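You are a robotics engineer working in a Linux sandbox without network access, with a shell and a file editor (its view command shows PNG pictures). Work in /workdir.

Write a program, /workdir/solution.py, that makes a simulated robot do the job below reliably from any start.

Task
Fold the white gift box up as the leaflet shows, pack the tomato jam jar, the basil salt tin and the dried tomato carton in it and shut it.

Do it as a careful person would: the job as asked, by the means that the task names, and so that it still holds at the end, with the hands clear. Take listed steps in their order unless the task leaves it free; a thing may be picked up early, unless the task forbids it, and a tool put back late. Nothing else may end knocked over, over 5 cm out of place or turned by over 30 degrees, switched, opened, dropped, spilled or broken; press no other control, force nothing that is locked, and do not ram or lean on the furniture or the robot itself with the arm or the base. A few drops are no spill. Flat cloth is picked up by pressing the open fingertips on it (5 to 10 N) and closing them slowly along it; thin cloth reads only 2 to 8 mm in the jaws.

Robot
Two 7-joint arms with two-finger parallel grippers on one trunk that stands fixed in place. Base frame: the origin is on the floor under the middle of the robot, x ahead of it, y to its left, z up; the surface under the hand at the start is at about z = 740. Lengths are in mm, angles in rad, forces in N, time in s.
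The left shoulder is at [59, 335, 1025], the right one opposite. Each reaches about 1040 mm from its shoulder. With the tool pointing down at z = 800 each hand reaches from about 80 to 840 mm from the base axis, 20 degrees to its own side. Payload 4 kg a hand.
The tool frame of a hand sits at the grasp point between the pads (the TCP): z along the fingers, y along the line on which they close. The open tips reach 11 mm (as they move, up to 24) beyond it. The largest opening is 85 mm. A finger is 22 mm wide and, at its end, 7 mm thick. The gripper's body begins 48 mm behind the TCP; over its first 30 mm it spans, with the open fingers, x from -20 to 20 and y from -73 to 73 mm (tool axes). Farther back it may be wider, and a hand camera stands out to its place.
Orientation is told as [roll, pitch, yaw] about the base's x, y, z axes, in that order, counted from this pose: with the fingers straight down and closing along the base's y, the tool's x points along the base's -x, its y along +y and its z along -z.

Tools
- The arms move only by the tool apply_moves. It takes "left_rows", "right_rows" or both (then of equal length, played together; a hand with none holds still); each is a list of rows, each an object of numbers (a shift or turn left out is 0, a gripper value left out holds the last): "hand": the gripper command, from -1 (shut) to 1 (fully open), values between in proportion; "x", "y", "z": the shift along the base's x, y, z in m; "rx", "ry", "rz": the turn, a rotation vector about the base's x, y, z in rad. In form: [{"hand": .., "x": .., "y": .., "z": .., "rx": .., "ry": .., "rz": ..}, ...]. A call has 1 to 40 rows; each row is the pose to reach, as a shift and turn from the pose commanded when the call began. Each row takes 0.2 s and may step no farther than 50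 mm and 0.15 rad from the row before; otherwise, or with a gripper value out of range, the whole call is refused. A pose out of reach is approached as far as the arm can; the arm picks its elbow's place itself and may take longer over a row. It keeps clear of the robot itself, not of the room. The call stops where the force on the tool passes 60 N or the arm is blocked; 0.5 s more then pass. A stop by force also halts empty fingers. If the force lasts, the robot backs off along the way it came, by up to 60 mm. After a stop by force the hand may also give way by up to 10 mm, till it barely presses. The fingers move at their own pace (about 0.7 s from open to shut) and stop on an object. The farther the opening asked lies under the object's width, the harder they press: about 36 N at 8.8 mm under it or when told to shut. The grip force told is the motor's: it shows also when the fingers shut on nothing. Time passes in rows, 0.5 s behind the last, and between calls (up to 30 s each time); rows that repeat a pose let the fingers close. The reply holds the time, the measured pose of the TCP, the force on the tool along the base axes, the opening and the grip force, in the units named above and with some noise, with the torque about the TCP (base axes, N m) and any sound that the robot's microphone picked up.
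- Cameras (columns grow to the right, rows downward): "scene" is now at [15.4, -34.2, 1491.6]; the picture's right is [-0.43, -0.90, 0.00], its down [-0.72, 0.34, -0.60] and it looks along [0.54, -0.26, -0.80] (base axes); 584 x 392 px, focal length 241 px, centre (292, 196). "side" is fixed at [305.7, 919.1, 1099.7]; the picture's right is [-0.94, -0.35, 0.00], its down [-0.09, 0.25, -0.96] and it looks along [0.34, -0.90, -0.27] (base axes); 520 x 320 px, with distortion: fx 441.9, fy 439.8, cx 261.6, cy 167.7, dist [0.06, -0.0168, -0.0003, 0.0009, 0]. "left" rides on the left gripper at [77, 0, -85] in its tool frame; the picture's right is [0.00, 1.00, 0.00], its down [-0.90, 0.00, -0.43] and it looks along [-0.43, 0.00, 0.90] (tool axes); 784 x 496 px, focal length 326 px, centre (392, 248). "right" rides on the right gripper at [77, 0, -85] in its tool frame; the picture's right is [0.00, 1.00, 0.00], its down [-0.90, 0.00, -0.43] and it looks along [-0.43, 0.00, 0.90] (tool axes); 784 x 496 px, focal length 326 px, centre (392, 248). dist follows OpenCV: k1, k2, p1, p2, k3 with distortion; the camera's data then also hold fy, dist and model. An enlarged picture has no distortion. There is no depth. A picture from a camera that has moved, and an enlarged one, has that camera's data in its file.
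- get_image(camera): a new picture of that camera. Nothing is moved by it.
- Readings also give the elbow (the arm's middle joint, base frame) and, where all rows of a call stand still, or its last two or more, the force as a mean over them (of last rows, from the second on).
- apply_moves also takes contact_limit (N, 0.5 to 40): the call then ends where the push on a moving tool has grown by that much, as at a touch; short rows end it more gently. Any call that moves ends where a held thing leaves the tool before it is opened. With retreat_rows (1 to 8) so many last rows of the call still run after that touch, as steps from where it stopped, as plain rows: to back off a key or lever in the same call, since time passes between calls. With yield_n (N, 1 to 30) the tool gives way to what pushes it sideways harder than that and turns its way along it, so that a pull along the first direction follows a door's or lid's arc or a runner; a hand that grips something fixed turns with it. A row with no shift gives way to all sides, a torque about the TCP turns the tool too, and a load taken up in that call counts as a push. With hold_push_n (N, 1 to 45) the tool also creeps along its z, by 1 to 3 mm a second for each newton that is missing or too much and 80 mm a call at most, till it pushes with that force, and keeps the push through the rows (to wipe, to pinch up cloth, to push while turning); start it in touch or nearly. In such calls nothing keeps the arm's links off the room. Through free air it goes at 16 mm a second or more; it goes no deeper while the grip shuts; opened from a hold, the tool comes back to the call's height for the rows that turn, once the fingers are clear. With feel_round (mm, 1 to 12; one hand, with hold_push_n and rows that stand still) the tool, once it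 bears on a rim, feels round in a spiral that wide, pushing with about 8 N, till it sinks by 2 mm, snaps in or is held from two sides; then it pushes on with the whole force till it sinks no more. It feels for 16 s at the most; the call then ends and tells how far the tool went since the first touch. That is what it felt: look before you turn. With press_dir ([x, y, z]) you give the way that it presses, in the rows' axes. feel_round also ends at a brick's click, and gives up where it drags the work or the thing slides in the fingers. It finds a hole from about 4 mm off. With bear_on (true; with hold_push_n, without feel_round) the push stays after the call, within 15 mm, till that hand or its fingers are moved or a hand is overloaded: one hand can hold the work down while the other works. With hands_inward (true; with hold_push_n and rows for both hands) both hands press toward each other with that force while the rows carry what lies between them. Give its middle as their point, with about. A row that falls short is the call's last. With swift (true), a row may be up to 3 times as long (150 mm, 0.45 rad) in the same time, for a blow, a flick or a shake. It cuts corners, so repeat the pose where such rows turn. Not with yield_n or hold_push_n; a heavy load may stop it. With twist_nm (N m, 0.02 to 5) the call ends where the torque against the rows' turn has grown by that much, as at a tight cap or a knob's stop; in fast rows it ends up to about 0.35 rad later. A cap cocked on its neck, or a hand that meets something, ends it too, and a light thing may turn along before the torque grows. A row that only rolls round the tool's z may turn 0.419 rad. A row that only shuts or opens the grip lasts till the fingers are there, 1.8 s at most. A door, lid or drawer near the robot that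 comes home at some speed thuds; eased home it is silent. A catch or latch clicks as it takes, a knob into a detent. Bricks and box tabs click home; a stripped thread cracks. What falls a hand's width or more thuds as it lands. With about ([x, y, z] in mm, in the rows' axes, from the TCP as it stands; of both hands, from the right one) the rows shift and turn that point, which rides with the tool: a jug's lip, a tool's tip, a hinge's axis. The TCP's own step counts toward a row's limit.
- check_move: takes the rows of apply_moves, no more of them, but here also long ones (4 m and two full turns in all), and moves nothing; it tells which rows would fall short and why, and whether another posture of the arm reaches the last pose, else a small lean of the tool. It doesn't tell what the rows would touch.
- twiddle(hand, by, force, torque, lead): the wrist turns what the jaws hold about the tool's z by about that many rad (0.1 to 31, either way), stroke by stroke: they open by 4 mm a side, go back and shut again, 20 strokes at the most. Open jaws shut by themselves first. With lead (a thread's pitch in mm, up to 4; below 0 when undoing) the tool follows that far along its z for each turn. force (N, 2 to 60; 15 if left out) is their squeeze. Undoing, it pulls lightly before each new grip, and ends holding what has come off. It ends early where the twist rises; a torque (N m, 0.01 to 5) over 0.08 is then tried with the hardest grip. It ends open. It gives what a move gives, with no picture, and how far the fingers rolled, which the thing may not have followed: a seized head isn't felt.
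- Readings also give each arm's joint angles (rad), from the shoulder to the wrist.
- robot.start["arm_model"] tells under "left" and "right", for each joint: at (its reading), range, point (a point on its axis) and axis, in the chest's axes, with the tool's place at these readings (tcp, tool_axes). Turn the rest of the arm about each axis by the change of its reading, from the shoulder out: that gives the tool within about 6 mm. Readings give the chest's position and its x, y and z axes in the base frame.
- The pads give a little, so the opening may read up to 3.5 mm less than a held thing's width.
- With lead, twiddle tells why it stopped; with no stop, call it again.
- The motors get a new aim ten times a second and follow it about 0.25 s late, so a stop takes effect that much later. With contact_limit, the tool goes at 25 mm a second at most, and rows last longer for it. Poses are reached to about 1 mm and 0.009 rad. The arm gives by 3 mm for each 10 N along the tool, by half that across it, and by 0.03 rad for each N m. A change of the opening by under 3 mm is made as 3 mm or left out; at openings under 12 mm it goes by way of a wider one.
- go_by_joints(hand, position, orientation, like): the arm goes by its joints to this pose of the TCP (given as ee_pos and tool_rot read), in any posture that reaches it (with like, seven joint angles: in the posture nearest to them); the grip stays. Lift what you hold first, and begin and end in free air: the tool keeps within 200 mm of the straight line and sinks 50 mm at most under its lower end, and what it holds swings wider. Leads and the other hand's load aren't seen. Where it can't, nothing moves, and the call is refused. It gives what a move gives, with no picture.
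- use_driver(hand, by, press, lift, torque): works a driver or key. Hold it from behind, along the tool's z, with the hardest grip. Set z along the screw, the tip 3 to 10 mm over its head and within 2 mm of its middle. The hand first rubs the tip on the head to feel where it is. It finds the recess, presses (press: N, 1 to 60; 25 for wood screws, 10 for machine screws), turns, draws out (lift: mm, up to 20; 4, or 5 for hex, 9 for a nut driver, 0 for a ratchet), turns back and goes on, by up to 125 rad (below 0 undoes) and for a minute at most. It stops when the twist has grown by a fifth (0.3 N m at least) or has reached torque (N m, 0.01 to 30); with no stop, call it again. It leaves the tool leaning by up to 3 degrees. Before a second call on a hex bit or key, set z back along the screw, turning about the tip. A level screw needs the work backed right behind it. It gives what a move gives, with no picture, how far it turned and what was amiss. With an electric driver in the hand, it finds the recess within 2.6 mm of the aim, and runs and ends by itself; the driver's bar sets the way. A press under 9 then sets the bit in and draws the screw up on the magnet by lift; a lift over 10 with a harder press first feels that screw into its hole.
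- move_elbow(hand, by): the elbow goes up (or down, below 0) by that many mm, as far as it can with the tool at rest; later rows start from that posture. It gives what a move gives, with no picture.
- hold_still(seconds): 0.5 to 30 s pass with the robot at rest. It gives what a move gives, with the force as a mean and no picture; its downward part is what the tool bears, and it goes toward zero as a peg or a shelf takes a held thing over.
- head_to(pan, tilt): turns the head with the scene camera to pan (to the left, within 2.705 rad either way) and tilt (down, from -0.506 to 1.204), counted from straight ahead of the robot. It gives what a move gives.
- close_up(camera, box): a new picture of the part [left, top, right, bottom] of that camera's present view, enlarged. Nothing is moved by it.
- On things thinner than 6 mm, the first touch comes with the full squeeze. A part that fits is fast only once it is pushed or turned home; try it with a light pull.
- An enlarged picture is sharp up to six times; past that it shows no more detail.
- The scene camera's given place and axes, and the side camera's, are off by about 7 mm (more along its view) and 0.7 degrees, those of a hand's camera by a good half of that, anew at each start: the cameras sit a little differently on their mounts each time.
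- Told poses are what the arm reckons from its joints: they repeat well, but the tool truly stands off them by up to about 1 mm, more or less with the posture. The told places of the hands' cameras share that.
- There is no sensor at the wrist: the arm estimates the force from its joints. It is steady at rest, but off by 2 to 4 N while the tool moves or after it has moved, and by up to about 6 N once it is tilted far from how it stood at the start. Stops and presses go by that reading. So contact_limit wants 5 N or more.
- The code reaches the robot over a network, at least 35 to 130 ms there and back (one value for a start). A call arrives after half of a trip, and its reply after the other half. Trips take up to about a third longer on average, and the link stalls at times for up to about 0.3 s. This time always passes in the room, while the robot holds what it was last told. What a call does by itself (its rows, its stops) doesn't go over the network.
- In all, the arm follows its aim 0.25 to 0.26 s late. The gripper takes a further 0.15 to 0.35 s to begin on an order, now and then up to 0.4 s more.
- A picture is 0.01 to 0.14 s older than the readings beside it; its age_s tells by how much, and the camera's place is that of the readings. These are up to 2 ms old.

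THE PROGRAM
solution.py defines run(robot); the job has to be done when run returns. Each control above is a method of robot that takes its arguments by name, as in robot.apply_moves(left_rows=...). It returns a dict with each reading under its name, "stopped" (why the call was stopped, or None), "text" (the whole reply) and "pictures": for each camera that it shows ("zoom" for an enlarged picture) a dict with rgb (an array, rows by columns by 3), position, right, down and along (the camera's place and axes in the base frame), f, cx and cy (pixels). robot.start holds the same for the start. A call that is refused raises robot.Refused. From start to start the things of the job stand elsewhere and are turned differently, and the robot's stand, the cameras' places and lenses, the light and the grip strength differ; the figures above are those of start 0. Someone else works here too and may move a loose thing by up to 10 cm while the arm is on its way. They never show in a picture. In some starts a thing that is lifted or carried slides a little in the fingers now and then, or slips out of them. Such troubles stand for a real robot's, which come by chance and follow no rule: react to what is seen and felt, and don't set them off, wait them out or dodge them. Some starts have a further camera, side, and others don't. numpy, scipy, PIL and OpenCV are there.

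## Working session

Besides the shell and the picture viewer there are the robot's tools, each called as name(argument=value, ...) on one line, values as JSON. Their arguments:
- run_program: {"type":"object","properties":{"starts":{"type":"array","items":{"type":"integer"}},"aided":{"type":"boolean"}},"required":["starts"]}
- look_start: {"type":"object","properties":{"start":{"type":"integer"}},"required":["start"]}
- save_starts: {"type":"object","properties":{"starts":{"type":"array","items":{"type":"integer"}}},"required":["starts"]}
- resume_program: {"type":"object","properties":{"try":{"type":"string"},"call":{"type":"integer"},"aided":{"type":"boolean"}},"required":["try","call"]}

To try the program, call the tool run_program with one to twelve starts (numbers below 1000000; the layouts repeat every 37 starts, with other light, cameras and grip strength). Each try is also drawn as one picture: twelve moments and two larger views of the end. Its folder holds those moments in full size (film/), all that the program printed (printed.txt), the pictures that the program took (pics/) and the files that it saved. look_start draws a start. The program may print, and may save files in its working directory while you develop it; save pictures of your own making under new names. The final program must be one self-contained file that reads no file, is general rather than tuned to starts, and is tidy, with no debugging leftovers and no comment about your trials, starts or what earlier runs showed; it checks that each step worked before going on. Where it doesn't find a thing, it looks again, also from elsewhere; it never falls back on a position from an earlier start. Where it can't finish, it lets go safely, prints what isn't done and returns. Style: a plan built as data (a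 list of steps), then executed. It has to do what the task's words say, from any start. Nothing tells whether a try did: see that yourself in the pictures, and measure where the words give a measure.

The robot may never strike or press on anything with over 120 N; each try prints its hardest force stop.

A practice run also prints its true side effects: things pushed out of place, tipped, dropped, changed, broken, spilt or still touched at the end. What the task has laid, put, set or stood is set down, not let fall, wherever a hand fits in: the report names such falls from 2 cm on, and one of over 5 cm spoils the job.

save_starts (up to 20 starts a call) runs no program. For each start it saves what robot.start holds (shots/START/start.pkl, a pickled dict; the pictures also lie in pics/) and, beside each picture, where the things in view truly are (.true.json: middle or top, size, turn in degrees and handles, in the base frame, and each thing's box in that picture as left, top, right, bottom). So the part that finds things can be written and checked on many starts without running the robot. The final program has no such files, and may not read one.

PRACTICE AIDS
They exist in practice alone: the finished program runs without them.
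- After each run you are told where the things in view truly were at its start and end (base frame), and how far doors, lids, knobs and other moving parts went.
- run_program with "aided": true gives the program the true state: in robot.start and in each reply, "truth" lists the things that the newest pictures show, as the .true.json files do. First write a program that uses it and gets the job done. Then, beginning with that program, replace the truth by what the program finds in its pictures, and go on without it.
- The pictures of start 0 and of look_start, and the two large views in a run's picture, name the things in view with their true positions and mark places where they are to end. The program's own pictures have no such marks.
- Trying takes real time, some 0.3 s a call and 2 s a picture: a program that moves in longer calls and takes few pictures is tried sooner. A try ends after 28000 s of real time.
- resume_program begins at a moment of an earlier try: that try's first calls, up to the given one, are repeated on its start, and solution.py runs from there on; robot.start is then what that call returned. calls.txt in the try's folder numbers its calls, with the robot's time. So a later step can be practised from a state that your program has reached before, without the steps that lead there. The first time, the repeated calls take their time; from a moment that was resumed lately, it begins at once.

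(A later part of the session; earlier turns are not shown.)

run_program(starts=[113,117,120,122,126,128,129,130,133,134,135,137], aided=true)

```text
start 113: the program ran to its end; ended at 753 s after 369 calls; force stops 0; side effects: none; picture: runs/064_start113/film.png
truly, at the start (base frame, mm): white gift box middle [667.0, 118.0, 741.0], turned -7.0 degrees; tomato jam jar middle [701.0, -174.0, 759.0], turned -21.0 degrees; white gift box inside top [667.0, 120.0, 743.0], turned -7.0 degrees; basil salt tin middle [469.0, -187.0, 753.0], turned 25.0 degrees; dried tomato carton middle [564.0, -135.0, 753.0], turned -12.0 degrees; white gift box left back ear middle [569.0, 236.0, 741.0], turned to 0.0 degrees (shut 90.0, open 0.0); white gift box left side middle [557.0, 132.0, 741.0], turned to 0.0 degrees (shut 90.0, open 0.0); white gift box left lid wing middle [592.0, 338.0, 741.0], turned to 0.0 degrees (shut 90.0, open 0.0); white gift box back wall middle [679.0, 223.0, 741.0], turned to -0.0 degrees (shut 90.0, open 0.0); white gift box left front ear middle [544.0, 25.0, 741.0], turned to -0.0 degrees (shut 90.0, open 0.0); white gift box lid middle [691.0, 323.0, 741.0], turned to 0.0 degrees (shut 90.0, open 0.0); white gift box inner wall middle [647.0, -41.0, 741.0], turned to 0.0 degrees (shut 90.0, open 0.0); white gift box front wall middle [654.0, 13.0, 741.0], turned to -0.0 degrees (shut 90.0, open 0.0); white gift box wall top middle [651.0, -14.0, 741.0], turned to -0.0 degrees (shut 90.0, open 0.0); white gift box lid flap middle [703.0, 418.0, 741.0], turned to 0.0 degrees (shut 90.0, open 0.0); white gift box right back ear middle [789.0, 210.0, 741.0], turned to 0.0 degrees (shut 90.0, open 0.0)
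truly, at the end (base frame, mm): white gift box middle [551.0, 169.0, 741.0], turned 90.0 degrees; tomato jam jar middle [566.0, 205.0, 762.0], turned 35.0 degrees; white gift box inside top [550.0, 169.0, 743.0], turned 90.0 degrees; basil salt tin middle [566.0, 132.0, 756.0], turned 67.0 degrees; dried tomato carton middle [503.0, 168.0, 756.0], turned 90.0 degrees; white gift box right lid wing middle [547.0, 251.0, 770.0], turned to 92.5 degrees (shut 90.0, open 0.0); white gift box left lid wing middle [547.0, 88.0, 770.0], turned to 92.4 degrees (shut 90.0, open 0.0); white gift box right side middle [551.0, 256.0, 766.0], turned to 89.3 degrees (shut 90.0, open 0.0); white gift box left side middle [551.0, 83.0, 766.0], turned to 89.3 degrees (shut 90.0, open 0.0); white gift box lid middle [544.0, 169.0, 788.0], turned to 93.3 degrees (shut 90.0, open 0.0); white gift box left back ear middle [473.0, 109.0, 766.0], turned to 89.8 degrees (shut 90.0, open 0.0); white gift box right back ear middle [473.0, 229.0, 766.0], turned to 89.8 degrees (shut 90.0, open 0.0); white gift box right front ear middle [630.0, 227.0, 766.0], turned to 89.6 degrees (shut 90.0, open 0.0); white gift box left front ear middle [630.0, 112.0, 766.0], turned to 89.6 degrees (shut 90.0, open 0.0); white gift box wall top middle [630.0, 169.0, 790.0], turned to 82.2 degrees (shut 90.0, open 0.0); white gift box lid flap middle [622.0, 169.0, 767.0], turned to 86.5 degrees (shut 90.0, open 0.0)
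truly, parts that move: white gift box left back ear turns from 90 (shut) to 0 (open) degrees: 0 at the start, -71 to 172 on the way, 89.8 at the end; white gift box left side turns from 90 (shut) to 0 (open) degrees: 0 at the start, 0 to 159.8 on the way, 89.3 at the end; white gift box left lid wing turns from 90 (shut) to 0 (open) degrees: 0 at the start, 0 to 172 on the way, 92.4 at the end; white gift box back wall turns from 90 (shut) to 0 (open) degrees: -0 at the start, -1.3 to 90.5 on the way, 87.7 at the end; white gift box left front ear turns from 90 (shut) to 0 (open) degrees: -0 at the start, -71 to 165.9 on the way, 89.6 at the end; white gift box lid turns from 90 (shut) to 0 (open) degrees: 0 at the start, -0.9 to 93.3 on the way, 93.3 at the end; white gift box inner wall turns from 90 (shut) to 0 (open) degrees: 0 at the start, 0 to 120.7 on the way, 96.9 at the end; white gift box front wall turns from 90 (shut) to 0 (open) degrees: -0 at the start, -0 to 90.5 on the way, 89.5 at the end
  ! 275 pick:1173 stopped in row 11 (right hand): the force on the tool changed by as much as was asked; the commanded pose now lies on the row's line, as far along as the tool got
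pack the basil salt tin: stopped in row 11 (right hand): the force on the tool changed by as much as was asked; the commanded pose now lies on the row's line, as far along as the tool got
The box is folded, packed and shut.

start 117: the program ran to its end; ended at 700 s after 348 calls; force stops 0; side effects: none; picture: runs/064_start117/film.png
truly, at the start (base frame, mm): white gift box middle [658.0, 69.0, 741.0], turned 41.0 degrees; tomato jam jar middle [739.0, -287.0, 759.0], turned 2.0 degrees; white gift box inside top [657.0, 70.0, 743.0], turned 41.0 degrees; basil salt tin middle [646.0, -173.0, 753.0], turned -133.0 degrees; dried tomato carton middle [501.0, -142.0, 753.0], turned -166.0 degrees; white gift box lid middle [522.0, 224.0, 741.0], turned to 0.0 degrees (shut 90.0, open 0.0); white gift box left lid wing middle [445.0, 161.0, 741.0], turned to 0.0 degrees (shut 90.0, open 0.0); white gift box back wall middle [588.0, 149.0, 741.0], turned to -0.0 degrees (shut 90.0, open 0.0); white gift box left back ear middle [505.0, 76.0, 741.0], turned to 0.0 degrees (shut 90.0, open 0.0); white gift box lid flap middle [459.0, 297.0, 741.0], turned to 0.0 degrees (shut 90.0, open 0.0); white gift box right lid wing middle [596.0, 293.0, 741.0], turned to 0.0 degrees (shut 90.0, open 0.0); white gift box right back ear middle [672.0, 221.0, 741.0], turned to 0.0 degrees (shut 90.0, open 0.0); white gift box left side middle [574.0, -4.0, 741.0], turned to 0.0 degrees (shut 90.0, open 0.0); white gift box right side middle [741.0, 141.0, 741.0], turned to 0.0 degrees (shut 90.0, open 0.0); white gift box front wall middle [727.0, -11.0, 741.0], turned to -0.0 degrees (shut 90.0, open 0.0); white gift box left front ear middle [645.0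, -85.0, 741.0], turned to -0.0 degrees (shut 90.0, open 0.0)
truly, at the end (base frame, mm): white gift box middle [549.0, 170.0, 741.0], turned 90.0 degrees; tomato jam jar middle [565.0, 205.0, 762.0], turned 107.0 degrees; white gift box inside top [548.0, 170.0, 743.0], turned 90.0 degrees; basil salt tin middle [565.0, 135.0, 756.0], turned -79.0 degrees; dried tomato carton middle [502.0, 172.0, 756.0], turned -91.0 degrees; white gift box right lid wing middle [546.0, 251.0, 770.0], turned to 92.3 degrees (shut 90.0, open 0.0); white gift box left lid wing middle [545.0, 89.0, 770.0], turned to 92.6 degrees (shut 90.0, open 0.0); white gift box right side middle [550.0, 256.0, 766.0], turned to 89.3 degrees (shut 90.0, open 0.0); white gift box left side middle [549.0, 83.0, 766.0], turned to 89.3 degrees (shut 90.0, open 0.0); white gift box lid middle [543.0, 170.0, 788.0], turned to 92.9 degrees (shut 90.0, open 0.0); white gift box right back ear middle [472.0, 230.0, 766.0], turned to 90.5 degrees (shut 90.0, open 0.0); white gift box left back ear middle [471.0, 110.0, 766.0], turned to 90.5 degrees (shut 90.0, open 0.0); white gift box right front ear middle [628.0, 227.0, 766.0], turned to 89.6 degrees (shut 90.0, open 0.0); white gift box left front ear middle [628.0, 112.0, 766.0], turned to 89.6 degrees (shut 90.0, open 0.0); white gift box wall top middle [628.0, 169.0, 790.0], turned to 81.4 degrees (shut 90.0, open 0.0); white gift box lid flap middle [620.0, 169.0, 768.0], turned to 86.9 degrees (shut 90.0, open 0.0)
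truly, parts that move: white gift box lid turns from 90 (shut) to 0 (open) degrees: 0 at the start, -0.9 to 92.9 on the way, 92.9 at the end; white gift box left lid wing turns from 90 (shut) to 0 (open) degrees: 0 at the start, 0 to 172 on the way, 92.6 at the end; white gift box back wall turns from 90 (shut) to 0 (open) degrees: -0 at the start, -1.2 to 90.5 on the way, 87.9 at the end; white gift box left back ear turns from 90 (shut) to 0 (open) degrees: 0 at the start, -53.8 to 172 on the way, 90.5 at the end; white gift box lid flap turns from 90 (shut) to 0 (open) degrees: 0 at the start, 0 to 108.6 on the way, 86.9 at the end; white gift box right lid wing turns from 90 (shut) to 0 (open) degrees: 0 at the start, 0 to 172 on the way, 92.3 at the end; white gift box right back ear turns from 90 (shut) to 0 (open) degrees: 0 at the start, -76.3 to 171.8 on the way, 90.5 at the end; white gift box left side turns from 90 (shut) to 0 (open) degrees: 0 at the start, 0 to 154.8 on the way, 89.3 at the end
  ! 288 pick:1177 stopped in row 4 (right hand): the held thing left the tool; the commanded pose is now the measured one
The box is folded, packed and shut.

start 120: the program ran to its end; ended at 718 s after 361 calls; force stops 0; side effects: none; picture: runs/064_start120/film.png
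truly, at the start (base frame, mm): white gift box middle [611.0, 55.0, 741.0], turned -14.0 degrees; tomato jam jar middle [842.0, -130.0, 759.0], turned -26.0 degrees; white gift box inside top [611.0, 56.0, 743.0], turned -14.0 degrees; basil salt tin middle [516.0, -178.0, 753.0], turned -115.0 degrees; dried tomato carton middle [666.0, -224.0, 753.0], turned -47.0 degrees; white gift box left side middle [504.0, 82.0, 741.0], turned to 0.0 degrees (shut 90.0, open 0.0); white gift box left back ear middle [530.0, 184.0, 741.0], turned to 0.0 degrees (shut 90.0, open 0.0); white gift box left front ear middle [477.0, -22.0, 741.0], turned to -0.0 degrees (shut 90.0, open 0.0); white gift box back wall middle [637.0, 157.0, 741.0], turned to -0.0 degrees (shut 90.0, open 0.0); white gift box inner wall middle [572.0, -100.0, 741.0], turned to 0.0 degrees (shut 90.0, open 0.0); white gift box front wall middle [585.0, -48.0, 741.0], turned to -0.0 degrees (shut 90.0, open 0.0); white gift box left lid wing middle [565.0, 282.0, 741.0], turned to 0.0 degrees (shut 90.0, open 0.0); white gift box wall top middle [578.0, -74.0, 741.0], turned to -0.0 degrees (shut 90.0, open 0.0); white gift box lid middle [662.0, 255.0, 741.0], turned to 0.0 degrees (shut 90.0, open 0.0); white gift box right front ear middle [692.0, -77.0, 741.0], turned to -0.0 degrees (shut 90.0, open 0.0); white gift box right side middle [718.0, 28.0, 741.0], turned to 0.0 degrees (shut 90.0, open 0.0)
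truly, at the end (base frame, mm): white gift box middle [550.0, 169.0, 741.0], turned 90.0 degrees; tomato jam jar middle [567.0, 204.0, 762.0], turned 30.0 degrees; white gift box inside top [548.0, 169.0, 743.0], turned 90.0 degrees; basil salt tin middle [566.0, 132.0, 756.0], turned -63.0 degrees; dried tomato carton middle [503.0, 167.0, 756.0], turned 90.0 degrees; white gift box right lid wing middle [547.0, 250.0, 771.0], turned to 92.6 degrees (shut 90.0, open 0.0); white gift box left lid wing middle [547.0, 88.0, 771.0], turned to 92.3 degrees (shut 90.0, open 0.0); white gift box right side middle [550.0, 256.0, 766.0], turned to 89.2 degrees (shut 90.0, open 0.0); white gift box left side middle [550.0, 82.0, 766.0], turned to 89.2 degrees (shut 90.0, open 0.0); white gift box lid middle [544.0, 169.0, 789.0], turned to 92.0 degrees (shut 90.0, open 0.0); white gift box right back ear middle [472.0, 228.0, 766.0], turned to 89.9 degrees (shut 90.0, open 0.0); white gift box left back ear middle [472.0, 109.0, 766.0], turned to 90.4 degrees (shut 90.0, open 0.0); white gift box right front ear middle [628.0, 227.0, 766.0], turned to 89.6 degrees (shut 90.0, open 0.0); white gift box wall top middle [629.0, 169.0, 790.0], turned to 81.3 degrees (shut 90.0, open 0.0); white gift box left front ear middle [629.0, 111.0, 766.0], turned to 89.6 degrees (shut 90.0, open 0.0); white gift box lid flap middle [621.0, 169.0, 770.0], turned to 87.8 degrees (shut 90.0, open 0.0)
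truly, parts that move: white gift box left side turns from 90 (shut) to 0 (open) degrees: 0 at the start, 0 to 159.9 on the way, 89.2 at the end; white gift box left back ear turns from 90 (shut) to 0 (open) degrees: 0 at the start, -71.8 to 172 on the way, 90.4 at the end; white gift box left front ear turns from 90 (shut) to 0 (open) degrees: -0 at the start, -71.9 to 167 on the way, 89.6 at the end; white gift box back wall turns from 90 (shut) to 0 (open) degrees: -0 at the start, -1.4 to 90.5 on the way, 88.1 at the end; white gift box inner wall turns from 90 (shut) to 0 (open) degrees: 0 at the start, 0 to 123.6 on the way, 97.7 at the end; white gift box front wall turns from 90 (shut) to 0 (open) degrees: -0 at the start, -0 to 90.6 on the way, 89.5 at the end; white gift box left lid wing turns from 90 (shut) to 0 (open) degrees: 0 at the start, 0 to 172 on the way, 92.3 at the end; white gift box wall top turns from 90 (shut) to 0 (open) degrees: -0 at the start, -0 to 84.9 on the way, 81.3 at the end
The box is folded, packed and shut.

start 122: the program ran to its end; ended at 907 s after 553 calls; force stops 0; side effects: none; picture: runs/064_start122/film.png
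truly, at the start (base frame, mm): white gift box middle [623.0, 115.0, 741.0], turned 74.0 degrees; tomato jam jar middle [666.0, -299.0, 759.0], turned -117.0 degrees; white gift box inside top [622.0, 116.0, 743.0], turned 74.0 degrees; basil salt tin middle [623.0, -148.0, 753.0], turned -24.0 degrees; dried tomato carton middle [761.0, -235.0, 753.0], turned 29.0 degrees; white gift box back wall middle [522.0, 144.0, 741.0], turned to -0.0 degrees (shut 90.0, open 0.0); white gift box right back ear middle [553.0, 250.0, 741.0], turned to 0.0 degrees (shut 90.0, open 0.0); white gift box lid middle [425.0, 172.0, 741.0], turned to 0.0 degrees (shut 90.0, open 0.0); white gift box right lid wing middle [450.0, 270.0, 741.0], turned to 0.0 degrees (shut 90.0, open 0.0); white gift box left back ear middle [492.0, 38.0, 741.0], turned to 0.0 degrees (shut 90.0, open 0.0); white gift box right side middle [654.0, 221.0, 741.0], turned to 0.0 degrees (shut 90.0, open 0.0); white gift box left lid wing middle [394.0, 77.0, 741.0], turned to 0.0 degrees (shut 90.0, open 0.0); white gift box left side middle [593.0, 9.0, 741.0], turned to 0.0 degrees (shut 90.0, open 0.0); white gift box lid flap middle [333.0, 199.0, 741.0], turned to 0.0 degrees (shut 90.0, open 0.0); white gift box front wall middle [725.0, 86.0, 741.0], turned to -0.0 degrees (shut 90.0, open 0.0); white gift box right front ear middle [757.0, 192.0, 741.0], turned to -0.0 degrees (shut 90.0, open 0.0)
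truly, at the end (base frame, mm): white gift box middle [549.0, 169.0, 741.0], turned 90.0 degrees; tomato jam jar middle [666.0, -299.0, 759.0], turned -117.0 degrees; white gift box inside top [547.0, 169.0, 743.0], turned 90.0 degrees; basil salt tin middle [623.0, -148.0, 753.0], turned -24.0 degrees; dried tomato carton middle [761.0, -235.0, 753.0], turned 29.0 degrees; white gift box left lid wing middle [373.0, 88.0, 829.0], turned to 92.7 degrees (shut 90.0, open 0.0); white gift box right lid wing middle [373.0, 250.0, 829.0], turned to 92.7 degrees (shut 90.0, open 0.0); white gift box left back ear middle [471.0, 109.0, 766.0], turned to 90.0 degrees (shut 90.0, open 0.0); white gift box right back ear middle [471.0, 229.0, 766.0], turned to 90.7 degrees (shut 90.0, open 0.0); white gift box left side middle [549.0, 82.0, 766.0], turned to 89.2 degrees (shut 90.0, open 0.0); white gift box right side middle [549.0, 256.0, 766.0], turned to 89.1 degrees (shut 90.0, open 0.0); white gift box back wall middle [447.0, 169.0, 755.0], turned to 34.6 degrees (shut 90.0, open 0.0); white gift box lid middle [365.0, 169.0, 812.0], turned to 0.0 degrees (shut 90.0, open 0.0); white gift box left front ear middle [627.0, 111.0, 766.0], turned to 89.6 degrees (shut 90.0, open 0.0); white gift box wall top middle [627.0, 169.0, 790.0], turned to 85.2 degrees (shut 90.0, open 0.0); white gift box right front ear middle [627.0, 226.0, 766.0], turned to 89.6 degrees (shut 90.0, open 0.0)
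truly, parts that move: white gift box back wall turns from 90 (shut) to 0 (open) degrees: -0 at the start, -2.5 to 90.5 on the way, 34.6 at the end; white gift box right back ear turns from 90 (shut) to 0 (open) degrees: 0 at the start, -75.8 to 172 on the way, 90.7 at the end; white gift box lid turns from 90 (shut) to 0 (open) degrees: 0 at the start, -1.2 to 10.9 on the way, 0 at the end; white gift box right lid wing turns from 90 (shut) to 0 (open) degrees: 0 at the start, 0 to 172 on the way, 92.7 at the end; white gift box left back ear turns from 90 (shut) to 0 (open) degrees: 0 at the start, -59.9 to 171.7 on the way, 90 at the end; white gift box right side turns from 90 (shut) to 0 (open) degrees: 0 at the start, 0 to 160.7 on the way, 89.1 at the end; white gift box left lid wing turns from 90 (shut) to 0 (open) degrees: 0 at the start, 0 to 172 on the way, 92.7 at the end; white gift box left side turns from 90 (shut) to 0 (open) degrees: 0 at the start, 0 to 156.5 on the way, 89.2 at the end
pack the tomato jam jar: the tomato jam jar doesn't stay in view
pack the tomato jam jar: the tomato jam jar doesn't stay in view
pack the tomato jam jar: the tomato jam jar doesn't stay in view
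pack the tomato jam jar: the tomato jam jar doesn't stay in view
pack the tomato jam jar: the tomato jam jar doesn't stay in view
pack the tomato jam jar: the tomato jam jar doesn't stay in view
Not done: pack the tomato jam jar; pack the basil salt tin; pack the dried tomato carton; shut the lid

start 126: the program ran to its end; ended at 681 s after 336 calls; force stops 0; side effects: none; picture: runs/064_start126/film.png
truly, at the start (base frame, mm): white gift box middle [635.0, 100.0, 741.0], turned 55.0 degrees; tomato jam jar middle [600.0, -123.0, 759.0], turned -105.0 degrees; white gift box inside top [634.0, 101.0, 743.0], turned 55.0 degrees; basil salt tin middle [818.0, -166.0, 753.0], turned 44.0 degrees; dried tomato carton middle [451.0, -116.0, 753.0], turned -141.0 degrees; white gift box lid middle [467.0, 220.0, 741.0], turned to 0.0 degrees (shut 90.0, open 0.0); white gift box back wall middle [549.0, 161.0, 741.0], turned to -0.0 degrees (shut 90.0, open 0.0); white gift box right lid wing middle [523.0, 303.0, 741.0], turned to 0.0 degrees (shut 90.0, open 0.0); white gift box left lid wing middle [407.0, 139.0, 741.0], turned to 0.0 degrees (shut 90.0, open 0.0); white gift box right back ear middle [613.0, 251.0, 741.0], turned to 0.0 degrees (shut 90.0, open 0.0); white gift box left back ear middle [486.0, 71.0, 741.0], turned to 0.0 degrees (shut 90.0, open 0.0); white gift box lid flap middle [389.0, 275.0, 741.0], turned to 0.0 degrees (shut 90.0, open 0.0); white gift box right side middle [699.0, 191.0, 741.0], turned to 0.0 degrees (shut 90.0, open 0.0); white gift box left side middle [571.0, 10.0, 741.0], turned to 0.0 degrees (shut 90.0, open 0.0); white gift box left front ear middle [659.0, -52.0, 741.0], turned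 to -0.0 degrees (shut 90.0, open 0.0); white gift box front wall middle [722.0, 39.0, 741.0], turned to -0.0 degrees (shut 90.0, open 0.0)
truly, at the end (base frame, mm): white gift box middle [551.0, 170.0, 741.0], turned 90.0 degrees; tomato jam jar middle [567.0, 208.0, 762.0], turned -57.0 degrees; white gift box inside top [549.0, 170.0, 743.0], turned 90.0 degrees; basil salt tin middle [567.0, 135.0, 756.0], turned 102.0 degrees; dried tomato carton middle [504.0, 171.0, 756.0], turned -90.0 degrees; white gift box right lid wing middle [547.0, 252.0, 771.0], turned to 92.6 degrees (shut 90.0, open 0.0); white gift box left lid wing middle [547.0, 89.0, 771.0], turned to 92.5 degrees (shut 90.0, open 0.0); white gift box right side middle [550.0, 257.0, 766.0], turned to 89.2 degrees (shut 90.0, open 0.0); white gift box left side middle [551.0, 84.0, 766.0], turned to 89.2 degrees (shut 90.0, open 0.0); white gift box lid middle [544.0, 170.0, 789.0], turned to 92.5 degrees (shut 90.0, open 0.0); white gift box left back ear middle [473.0, 110.0, 766.0], turned to 90.4 degrees (shut 90.0, open 0.0); white gift box right back ear middle [472.0, 230.0, 766.0], turned to 89.8 degrees (shut 90.0, open 0.0); white gift box right front ear middle [629.0, 228.0, 766.0], turned to 89.6 degrees (shut 90.0, open 0.0); white gift box left front ear middle [629.0, 113.0, 766.0], turned to 89.6 degrees (shut 90.0, open 0.0); white gift box wall top middle [629.0, 171.0, 790.0], turned to 84.8 degrees (shut 90.0, open 0.0); white gift box lid flap middle [621.0, 171.0, 769.0], turned to 87.2 degrees (shut 90.0, open 0.0)
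truly, parts that move: white gift box lid turns from 90 (shut) to 0 (open) degrees: 0 at the start, -1.1 to 92.5 on the way, 92.5 at the end; white gift box back wall turns from 90 (shut) to 0 (open) degrees: -0 at the start, -2.3 to 90.5 on the way, 87.8 at the end; white gift box right lid wing turns from 90 (shut) to 0 (open) degrees: 0 at the start, 0 to 172 on the way, 92.6 at the end; white gift box left lid wing turns from 90 (shut) to 0 (open) degrees: 0 at the start, 0 to 172 on the way, 92.5 at the end; white gift box right back ear turns from 90 (shut) to 0 (open) degrees: 0 at the start, -76 to 172 on the way, 89.8 at the end; white gift box left back ear turns from 90 (shut) to 0 (open) degrees: 0 at the start, -71.5 to 172 on the way, 90.4 at the end; white gift box lid flap turns from 90 (shut) to 0 (open) degrees: 0 at the start, 0 to 105 on the way, 87.2 at the end; white gift box right side turns from 90 (shut) to 0 (open) degrees: 0 at the start, 0 to 160.7 on the way, 89.2 at the end
The box is folded, packed and shut.

start 128: the program ran to its end; ended at 727 s after 364 calls; force stops 0; side effects: none; picture: runs/064_start128/film.png
truly, at the start (base frame, mm): white gift box middle [574.0, 177.0, 741.0], turned -21.0 degrees; tomato jam jar middle [454.0, -69.0, 759.0], turned 174.0 degrees; white gift box inside top [574.0, 179.0, 743.0], turned -21.0 degrees; basil salt tin middle [658.0, -190.0, 753.0], turned 83.0 degrees; dried tomato carton middle [795.0, -207.0, 753.0], turned -150.0 degrees; white gift box left front ear middle [432.0, 117.0, 741.0], turned to -0.0 degrees (shut 90.0, open 0.0); white gift box left side middle [471.0, 217.0, 741.0], turned to 0.0 degrees (shut 90.0, open 0.0); white gift box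 front wall middle [535.0, 79.0, 741.0], turned to -0.0 degrees (shut 90.0, open 0.0); white gift box wall top middle [525.0, 53.0, 741.0], turned to -0.0 degrees (shut 90.0, open 0.0); white gift box inner wall middle [515.0, 28.0, 741.0], turned to 0.0 degrees (shut 90.0, open 0.0); white gift box left back ear middle [509.0, 315.0, 741.0], turned to 0.0 degrees (shut 90.0, open 0.0); white gift box back wall middle [612.0, 276.0, 741.0], turned to -0.0 degrees (shut 90.0, open 0.0); white gift box right front ear middle [638.0, 37.0, 741.0], turned to -0.0 degrees (shut 90.0, open 0.0); white gift box right side middle [677.0, 137.0, 741.0], turned to 0.0 degrees (shut 90.0, open 0.0); white gift box left lid wing middle [556.0, 409.0, 741.0], turned to 0.0 degrees (shut 90.0, open 0.0); white gift box right back ear middle [715.0, 235.0, 741.0], turned to 0.0 degrees (shut 90.0, open 0.0)
truly, at the end (base frame, mm): white gift box middle [550.0, 169.0, 741.0], turned 90.0 degrees; tomato jam jar middle [566.0, 206.0, 762.0], turned -151.0 degrees; white gift box inside top [548.0, 169.0, 743.0], turned 90.0 degrees; basil salt tin middle [565.0, 133.0, 756.0], turned 140.0 degrees; dried tomato carton middle [502.0, 170.0, 756.0], turned -91.0 degrees; white gift box right lid wing middle [547.0, 251.0, 770.0], turned to 92.7 degrees (shut 90.0, open 0.0); white gift box left lid wing middle [546.0, 88.0, 770.0], turned to 92.5 degrees (shut 90.0, open 0.0); white gift box right side middle [551.0, 256.0, 766.0], turned to 89.2 degrees (shut 90.0, open 0.0); white gift box left side middle [550.0, 83.0, 766.0], turned to 89.2 degrees (shut 90.0, open 0.0); white gift box lid middle [544.0, 169.0, 789.0], turned to 92.2 degrees (shut 90.0, open 0.0); white gift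 box right back ear middle [473.0, 230.0, 766.0], turned to 90.7 degrees (shut 90.0, open 0.0); white gift box left back ear middle [472.0, 110.0, 766.0], turned to 90.8 degrees (shut 90.0, open 0.0); white gift box right front ear middle [629.0, 226.0, 766.0], turned to 89.6 degrees (shut 90.0, open 0.0); white gift box left front ear middle [628.0, 111.0, 766.0], turned to 89.6 degrees (shut 90.0, open 0.0); white gift box wall top middle [629.0, 169.0, 790.0], turned to 82.0 degrees (shut 90.0, open 0.0); white gift box lid flap middle [621.0, 169.0, 769.0], turned to 87.6 degrees (shut 90.0, open 0.0)
truly, parts that move: white gift box left front ear turns from 90 (shut) to 0 (open) degrees: -0 at the start, -73.9 to 167.5 on the way, 89.6 at the end; white gift box left side turns from 90 (shut) to 0 (open) degrees: 0 at the start, 0 to 160.3 on the way, 89.2 at the end; white gift box front wall turns from 90 (shut) to 0 (open) degrees: -0 at the start, -0 to 90.6 on the way, 89.5 at the end; white gift box wall top turns from 90 (shut) to 0 (open) degrees: -0 at the start, -0 to 85.8 on the way, 82 at the end; white gift box inner wall turns from 90 (shut) to 0 (open) degrees: 0 at the start, 0 to 121.5 on the way, 97 at the end; white gift box left back ear turns from 90 (shut) to 0 (open) degrees: 0 at the start, -73.9 to 172 on the way, 90.8 at the end; white gift box back wall turns from 90 (shut) to 0 (open) degrees: -0 at the start, -1.3 to 90.5 on the way, 88.2 at the end; white gift box right front ear turns from 90 (shut) to 0 (open) degrees: -0 at the start, -76.9 to 166.1 on the way, 89.6 at the end
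The box is folded, packed and shut.

start 129: the program ran to its end; ended at 730 s after 372 calls; force stops 0; side effects: none; picture: runs/064_start129/film.png
truly, at the start (base frame, mm): white gift box middle [581.0, 55.0, 741.0], turned -2.0 degrees; tomato jam jar middle [760.0, -284.0, 759.0], turned -63.0 degrees; white gift box inside top [581.0, 56.0, 743.0], turned -2.0 degrees; basil salt tin middle [473.0, -240.0, 753.0], turned -10.0 degrees; dried tomato carton middle [798.0, -112.0, 753.0], turned -173.0 degrees; white gift box left side middle [470.0, 59.0, 741.0], turned to 0.0 degrees (shut 90.0, open 0.0); white gift box left back ear middle [475.0, 165.0, 741.0], turned to 0.0 degrees (shut 90.0, open 0.0); white gift box left front ear middle [466.0, -48.0, 741.0], turned to -0.0 degrees (shut 90.0, open 0.0); white gift box back wall middle [585.0, 160.0, 741.0], turned to -0.0 degrees (shut 90.0, open 0.0); white gift box front wall middle [576.0, -51.0, 741.0], turned to -0.0 degrees (shut 90.0, open 0.0); white gift box wall top middle [575.0, -78.0, 741.0], turned to -0.0 degrees (shut 90.0, open 0.0); white gift box left lid wing middle [489.0, 268.0, 741.0], turned to 0.0 degrees (shut 90.0, open 0.0); white gift box inner wall middle [574.0, -105.0, 741.0], turned to 0.0 degrees (shut 90.0, open 0.0); white gift box lid middle [590.0, 261.0, 741.0], turned to 0.0 degrees (shut 90.0, open 0.0); white gift box right side middle [692.0, 50.0, 741.0], turned to 0.0 degrees (shut 90.0, open 0.0); white gift box right back ear middle [696.0, 155.0, 741.0], turned to 0.0 degrees (shut 90.0, open 0.0)
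truly, at the end (base frame, mm): white gift box middle [550.0, 170.0, 741.0], turned 89.0 degrees; tomato jam jar middle [566.0, 206.0, 762.0], turned 42.0 degrees; white gift box inside top [548.0, 170.0, 743.0], turned 89.0 degrees; basil salt tin middle [565.0, 134.0, 756.0], turned 67.0 degrees; dried tomato carton middle [503.0, 172.0, 756.0], turned -91.0 degrees; white gift box right lid wing middle [547.0, 251.0, 770.0], turned to 92.6 degrees (shut 90.0, open 0.0); white gift box left lid wing middle [545.0, 88.0, 770.0], turned to 92.5 degrees (shut 90.0, open 0.0); white gift box right side middle [551.0, 256.0, 766.0], turned to 89.3 degrees (shut 90.0, open 0.0); white gift box left side middle [549.0, 83.0, 766.0], turned to 89.3 degrees (shut 90.0, open 0.0); white gift box lid middle [543.0, 170.0, 789.0], turned to 92.9 degrees (shut 90.0, open 0.0); white gift box right back ear middle [473.0, 230.0, 766.0], turned to 90.0 degrees (shut 90.0, open 0.0); white gift box left back ear middle [471.0, 111.0, 766.0], turned to 90.0 degrees (shut 90.0, open 0.0); white gift box right front ear middle [629.0, 226.0, 766.0], turned to 89.6 degrees (shut 90.0, open 0.0); white gift box left front ear middle [628.0, 111.0, 766.0], turned to 89.6 degrees (shut 90.0, open 0.0); white gift box wall top middle [629.0, 169.0, 790.0], turned to 81.8 degrees (shut 90.0, open 0.0); white gift box lid flap middle [621.0, 169.0, 768.0], turned to 86.9 degrees (shut 90.0, open 0.0)
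truly, parts that move: white gift box left side turns from 90 (shut) to 0 (open) degrees: 0 at the start, 0 to 159.8 on the way, 89.3 at the end; white gift box left back ear turns from 90 (shut) to 0 (open) degrees: 0 at the start, -71.3 to 172 on the way, 90 at the end; white gift box left front ear turns from 90 (shut) to 0 (open) degrees: -0 at the start, -71.4 to 167.4 on the way, 89.6 at the end; white gift box back wall turns from 90 (shut) to 0 (open) degrees: -0 at the start, -1.3 to 90.5 on the way, 87.8 at the end; white gift box front wall turns from 90 (shut) to 0 (open) degrees: -0 at the start, -0 to 90.5 on the way, 89.5 at the end; white gift box wall top turns from 90 (shut) to 0 (open) degrees: -0 at the start, -0 to 85.2 on the way, 81.8 at the end; white gift box left lid wing turns from 90 (shut) to 0 (open) degrees: 0 at the start, 0 to 172 on the way, 92.5 at the end; white gift box inner wall turns from 90 (shut) to 0 (open) degrees: 0 at the start, 0 to 118.7 on the way, 97.3 at the end
The box is folded, packed and shut.

start 130: the program ran to its end; ended at 708 s after 361 calls; force stops 0; side effects: none; picture: runs/064_start130/film.png
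truly, at the start (base frame, mm): white gift box middle [543.0, 70.0, 741.0], turned 82.0 degrees; tomato jam jar middle [776.0, -75.0, 759.0], turned 177.0 degrees; white gift box inside top [542.0, 70.0, 743.0], turned 82.0 degrees; basil salt tin middle [490.0, -127.0, 753.0], turned -69.0 degrees; dried tomato carton middle [597.0, -149.0, 753.0], turned 21.0 degrees; white gift box right back ear middle [454.0, 194.0, 741.0], turned to 0.0 degrees (shut 90.0, open 0.0); white gift box right side middle [559.0, 179.0, 741.0], turned to 0.0 degrees (shut 90.0, open 0.0); white gift box back wall middle [439.0, 84.0, 741.0], turned to -0.0 degrees (shut 90.0, open 0.0); white gift box right lid wing middle [350.0, 198.0, 741.0], turned to 0.0 degrees (shut 90.0, open 0.0); white gift box right front ear middle [665.0, 165.0, 741.0], turned to -0.0 degrees (shut 90.0, open 0.0); white gift box lid middle [339.0, 98.0, 741.0], turned to 0.0 degrees (shut 90.0, open 0.0); white gift box left side middle [528.0, -40.0, 741.0], turned to 0.0 degrees (shut 90.0, open 0.0); white gift box front wall middle [648.0, 55.0, 741.0], turned to -0.0 degrees (shut 90.0, open 0.0); white gift box left back ear middle [424.0, -25.0, 741.0], turned to 0.0 degrees (shut 90.0, open 0.0); white gift box wall top middle [675.0, 52.0, 741.0], turned to -0.0 degrees (shut 90.0, open 0.0); white gift box left front ear middle [635.0, -54.0, 741.0], turned to -0.0 degrees (shut 90.0, open 0.0)
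truly, at the end (base frame, mm): white gift box middle [551.0, 167.0, 741.0], turned 91.0 degrees; tomato jam jar middle [565.0, 205.0, 762.0], turned -131.0 degrees; white gift box inside top [550.0, 167.0, 743.0], turned 91.0 degrees; basil salt tin middle [567.0, 133.0, 756.0], turned -24.0 degrees; dried tomato carton middle [503.0, 167.0, 756.0], turned 92.0 degrees; white gift box left lid wing middle [549.0, 86.0, 770.0], turned to 92.4 degrees (shut 90.0, open 0.0); white gift box right lid wing middle [547.0, 248.0, 770.0], turned to 92.7 degrees (shut 90.0, open 0.0); white gift box right side middle [550.0, 254.0, 766.0], turned to 89.2 degrees (shut 90.0, open 0.0); white gift box left side middle [552.0, 81.0, 766.0], turned to 89.2 degrees (shut 90.0, open 0.0); white gift box lid middle [545.0, 167.0, 789.0], turned to 92.6 degrees (shut 90.0, open 0.0); white gift box left back ear middle [474.0, 107.0, 766.0], turned to 90.4 degrees (shut 90.0, open 0.0); white gift box right back ear middle [473.0, 226.0, 766.0], turned to 90.5 degrees (shut 90.0, open 0.0); white gift box right front ear middle [629.0, 226.0, 766.0], turned to 89.6 degrees (shut 90.0, open 0.0); white gift box left front ear middle [631.0, 111.0, 766.0], turned to 89.6 degrees (shut 90.0, open 0.0); white gift box wall top middle [630.0, 168.0, 790.0], turned to 81.7 degrees (shut 90.0, open 0.0); white gift box lid flap middle [622.0, 168.0, 768.0], turned to 87.2 degrees (shut 90.0, open 0.0)
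truly, parts that move: white gift box right back ear turns from 90 (shut) to 0 (open) degrees: 0 at the start, -77 to 172 on the way, 90.5 at the end; white gift box right side turns from 90 (shut) to 0 (open) degrees: 0 at the start, 0 to 160.9 on the way, 89.2 at the end; white gift box back wall turns from 90 (shut) to 0 (open) degrees: -0 at the start, -1.2 to 90.5 on the way, 88.1 at the end; white gift box right lid wing turns from 90 (shut) to 0 (open) degrees: 0 at the start, 0 to 172 on the way, 92.7 at the end; white gift box right front ear turns from 90 (shut) to 0 (open) degrees: -0 at the start, -77 to 169.2 on the way, 89.6 at the end; white gift box lid turns from 90 (shut) to 0 (open) degrees: 0 at the start, -0.9 to 92.6 on the way, 92.6 at the end; white gift box left side turns from 90 (shut) to 0 (open) degrees: 0 at the start, 0 to 158.7 on the way, 89.2 at the end; white gift box front wall turns from 90 (shut) to 0 (open) degrees: -0 at the start, -0.1 to 90.5 on the way, 89.5 at the end
  ! 286 pick:1173 stopped in row 10 (right hand): the force on the tool changed by as much as was asked; the commanded pose now lies on the row's line, as far along as the tool got
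pack the dried tomato carton: stopped in row 10 (right hand): the force on the tool changed by as much as was asked; the commanded pose now lies on the row's line, as far along as the tool got
The box is folded, packed and shut.

start 133: the program ran to its end; ended at 782 s after 394 calls; force stops 0; side effects: none; picture: runs/064_start133/film.png
truly, at the start (base frame, mm): white gift box middle [514.0, 148.0, 741.0], turned 70.0 degrees; tomato jam jar middle [493.0, -69.0, 759.0], turned 128.0 degrees; white gift box inside top [513.0, 149.0, 743.0], turned 70.0 degrees; basil salt tin middle [588.0, -240.0, 753.0], turned -107.0 degrees; dried tomato carton middle [739.0, -123.0, 753.0], turned -153.0 degrees; white gift box right back ear middle [452.0, 288.0, 741.0], turned to 0.0 degrees (shut 90.0, open 0.0); white gift box right side middle [551.0, 252.0, 741.0], turned to 0.0 degrees (shut 90.0, open 0.0); white gift box back wall middle [415.0, 184.0, 741.0], turned to -0.0 degrees (shut 90.0, open 0.0); white gift box right lid wing middle [351.0, 313.0, 741.0], turned to 0.0 degrees (shut 90.0, open 0.0); white gift box lid middle [320.0, 218.0, 741.0], turned to 0.0 degrees (shut 90.0, open 0.0); white gift box right front ear middle [653.0, 216.0, 741.0], turned to -0.0 degrees (shut 90.0, open 0.0); white gift box front wall middle [614.0, 113.0, 741.0], turned to -0.0 degrees (shut 90.0, open 0.0); white gift box left back ear middle [378.0, 80.0, 741.0], turned to 0.0 degrees (shut 90.0, open 0.0); white gift box left side middle [477.0, 44.0, 741.0], turned to 0.0 degrees (shut 90.0, open 0.0); white gift box wall top middle [640.0, 103.0, 741.0], turned to -0.0 degrees (shut 90.0, open 0.0); white gift box left lid wing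 middle [283.0, 124.0, 741.0], turned to 0.0 degrees (shut 90.0, open 0.0)
truly, at the end (base frame, mm): white gift box middle [552.0, 169.0, 741.0], turned 90.0 degrees; tomato jam jar middle [568.0, 205.0, 762.0], turned 167.0 degrees; white gift box inside top [550.0, 169.0, 743.0], turned 90.0 degrees; basil salt tin middle [568.0, 135.0, 756.0], turned -28.0 degrees; dried tomato carton middle [505.0, 168.0, 756.0], turned -90.0 degrees; white gift box left lid wing middle [548.0, 88.0, 769.0], turned to 92.4 degrees (shut 90.0, open 0.0); white gift box right lid wing middle [548.0, 250.0, 769.0], turned to 92.1 degrees (shut 90.0, open 0.0); white gift box left side middle [552.0, 82.0, 766.0], turned to 89.4 degrees (shut 90.0, open 0.0); white gift box right side middle [552.0, 256.0, 766.0], turned to 89.4 degrees (shut 90.0, open 0.0); white gift box lid middle [545.0, 169.0, 788.0], turned to 93.6 degrees (shut 90.0, open 0.0); white gift box left back ear middle [474.0, 109.0, 766.0], turned to 89.8 degrees (shut 90.0, open 0.0); white gift box right back ear middle [474.0, 229.0, 766.0], turned to 89.9 degrees (shut 90.0, open 0.0); white gift box right front ear middle [630.0, 227.0, 766.0], turned to 89.6 degrees (shut 90.0, open 0.0); white gift box left front ear middle [630.0, 111.0, 766.0], turned to 89.6 degrees (shut 90.0, open 0.0); white gift box wall top middle [630.0, 169.0, 790.0], turned to 81.8 degrees (shut 90.0, open 0.0); white gift box lid flap middle [622.0, 169.0, 767.0], turned to 86.2 degrees (shut 90.0, open 0.0)
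truly, parts that move: white gift box right back ear turns from 90 (shut) to 0 (open) degrees: 0 at the start, -77 to 172 on the way, 89.9 at the end; white gift box right side turns from 90 (shut) to 0 (open) degrees: 0 at the start, 0 to 160.9 on the way, 89.4 at the end; white gift box back wall turns from 90 (shut) to 0 (open) degrees: -0 at the start, -1.3 to 90.5 on the way, 87.6 at the end; white gift box right lid wing turns from 90 (shut) to 0 (open) degrees: 0 at the start, 0 to 172 on the way, 92.1 at the end; white gift box lid turns from 90 (shut) to 0 (open) degrees: 0 at the start, -0.9 to 93.6 on the way, 93.6 at the end; white gift box right front ear turns from 90 (shut) to 0 (open) degrees: -0 at the start, -77 to 166.7 on the way, 89.6 at the end; white gift box front wall turns from 90 (shut) to 0 (open) degrees: -0 at the start, -0 to 90.5 on the way, 89.5 at the end; white gift box left back ear turns from 90 (shut) to 0 (open) degrees: 0 at the start, -75.6 to 171.8 on the way, 89.8 at the end
  ! 339 pick:1173 stopped in row 10 (right hand): the force on the tool changed by as much as was asked; the commanded pose now lies on the row's line, as far along as the tool got
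pack the dried tomato carton: stopped in row 10 (right hand): the force on the tool changed by as much as was asked; the commanded pose now lies on the row's line, as far along as the tool got
The box is folded, packed and shut.

start 134: the program ran to its end; ended at 742 s after 356 calls; force stops 0; side effects: none; picture: runs/064_start134/film.png
truly, at the start (base frame, mm): white gift box middle [606.0, 115.0, 741.0], turned -26.0 degrees; tomato jam jar middle [629.0, -242.0, 759.0], turned -57.0 degrees; white gift box inside top [606.0, 116.0, 743.0], turned -26.0 degrees; basil salt tin middle [740.0, -208.0, 753.0], turned 136.0 degrees; dried tomato carton middle [629.0, -138.0, 753.0], turned -15.0 degrees; white gift box left side middle [506.0, 164.0, 741.0], turned to 0.0 degrees (shut 90.0, open 0.0); white gift box left front ear middle [459.0, 68.0, 741.0], turned to -0.0 degrees (shut 90.0, open 0.0); white gift box left back ear middle [553.0, 258.0, 741.0], turned to 0.0 degrees (shut 90.0, open 0.0); white gift box front wall middle [559.0, 20.0, 741.0], turned to -0.0 degrees (shut 90.0, open 0.0); white gift box wall top middle [546.0, -5.0, 741.0], turned to -0.0 degrees (shut 90.0, open 0.0); white gift box inner wall middle [534.0, -29.0, 741.0], turned to 0.0 degrees (shut 90.0, open 0.0); white gift box back wall middle [652.0, 210.0, 741.0], turned to -0.0 degrees (shut 90.0, open 0.0); white gift box left lid wing middle [608.0, 347.0, 741.0], turned to 0.0 degrees (shut 90.0, open 0.0); white gift box right side middle [705.0, 66.0, 741.0], turned to 0.0 degrees (shut 90.0, open 0.0); white gift box right front ear middle [657.0, -31.0, 741.0], turned to -0.0 degrees (shut 90.0, open 0.0); white gift box lid middle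 [697.0, 300.0, 741.0], turned to 0.0 degrees (shut 90.0, open 0.0)
truly, at the end (base frame, mm): white gift box middle [549.0, 169.0, 741.0], turned 90.0 degrees; tomato jam jar middle [565.0, 205.0, 762.0], turned 24.0 degrees; white gift box inside top [548.0, 169.0, 743.0], turned 90.0 degrees; basil salt tin middle [566.0, 134.0, 756.0], turned -164.0 degrees; dried tomato carton middle [501.0, 168.0, 756.0], turned 91.0 degrees; white gift box left lid wing middle [546.0, 88.0, 770.0], turned to 92.6 degrees (shut 90.0, open 0.0); white gift box right lid wing middle [545.0, 250.0, 770.0], turned to 92.9 degrees (shut 90.0, open 0.0); white gift box left side middle [550.0, 82.0, 766.0], turned to 89.3 degrees (shut 90.0, open 0.0); white gift box right side middle [549.0, 256.0, 766.0], turned to 89.3 degrees (shut 90.0, open 0.0); white gift box lid middle [542.0, 169.0, 788.0], turned to 93.2 degrees (shut 90.0, open 0.0); white gift box left back ear middle [472.0, 109.0, 766.0], turned to 91.0 degrees (shut 90.0, open 0.0); white gift box right back ear middle [471.0, 228.0, 766.0], turned to 90.6 degrees (shut 90.0, open 0.0); white gift box right front ear middle [627.0, 227.0, 766.0], turned to 89.6 degrees (shut 90.0, open 0.0); white gift box left front ear middle [628.0, 112.0, 766.0], turned to 89.6 degrees (shut 90.0, open 0.0); white gift box wall top middle [628.0, 169.0, 790.0], turned to 85.4 degrees (shut 90.0, open 0.0); white gift box lid flap middle [620.0, 169.0, 767.0], turned to 86.5 degrees (shut 90.0, open 0.0)
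truly, parts that move: white gift box left side turns from 90 (shut) to 0 (open) degrees: 0 at the start, 0 to 155.6 on the way, 89.3 at the end; white gift box left front ear turns from 90 (shut) to 0 (open) degrees: -0 at the start, -56.9 to 167.2 on the way, 89.6 at the end; white gift box left back ear turns from 90 (shut) to 0 (open) degrees: 0 at the start, -56.8 to 172 on the way, 91 at the end; white gift box front wall turns from 90 (shut) to 0 (open) degrees: -0 at the start, -0 to 90.6 on the way, 89.4 at the end; white gift box wall top turns from 90 (shut) to 0 (open) degrees: -0 at the start, -0 to 90.1 on the way, 85.4 at the end; white gift box inner wall turns from 90 (shut) to 0 (open) degrees: 0 at the start, 0 to 127.6 on the way, 93.8 at the end; white gift box back wall turns from 90 (shut) to 0 (open) degrees: -0 at the start, -2.5 to 90.5 on the way, 87.6 at the end; white gift box left lid wing turns from 90 (shut) to 0 (open) degrees: 0 at the start, 0 to 172 on the way, 92.6 at the end
The box is folded, packed and shut.

start 135: the program ran to its end; ended at 682 s after 347 calls; force stops 0; side effects: none; picture: runs/064_start135/film.png
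truly, at the start (base frame, mm): white gift box middle [555.0, 107.0, 741.0], turned 134.0 degrees; tomato jam jar middle [429.0, -238.0, 759.0], turned 97.0 degrees; white gift box inside top [554.0, 106.0, 743.0], turned 134.0 degrees; basil salt tin middle [826.0, -232.0, 753.0], turned -23.0 degrees; dried tomato carton middle [718.0, -126.0, 753.0], turned 85.0 degrees; white gift box right side middle [479.0, 187.0, 741.0], turned to 0.0 degrees (shut 90.0, open 0.0); white gift box right front ear middle [557.0, 262.0, 741.0], turned to -0.0 degrees (shut 90.0, open 0.0); white gift box front wall middle [632.0, 181.0, 741.0], turned to -0.0 degrees (shut 90.0, open 0.0); white gift box right back ear middle [403.0, 114.0, 741.0], turned to 0.0 degrees (shut 90.0, open 0.0); white gift box wall top middle [652.0, 200.0, 741.0], turned to -0.0 degrees (shut 90.0, open 0.0); white gift box back wall middle [479.0, 34.0, 741.0], turned to -0.0 degrees (shut 90.0, open 0.0); white gift box inner wall middle [671.0, 218.0, 741.0], turned to 0.0 degrees (shut 90.0, open 0.0); white gift box left side middle [632.0, 27.0, 741.0], turned to 0.0 degrees (shut 90.0, open 0.0); white gift box left front ear middle [709.0, 102.0, 741.0], turned to -0.0 degrees (shut 90.0, open 0.0); white gift box right lid wing middle [335.0, 35.0, 741.0], turned to 0.0 degrees (shut 90.0, open 0.0); white gift box left back ear middle [556.0, -45.0, 741.0], turned to 0.0 degrees (shut 90.0, open 0.0)
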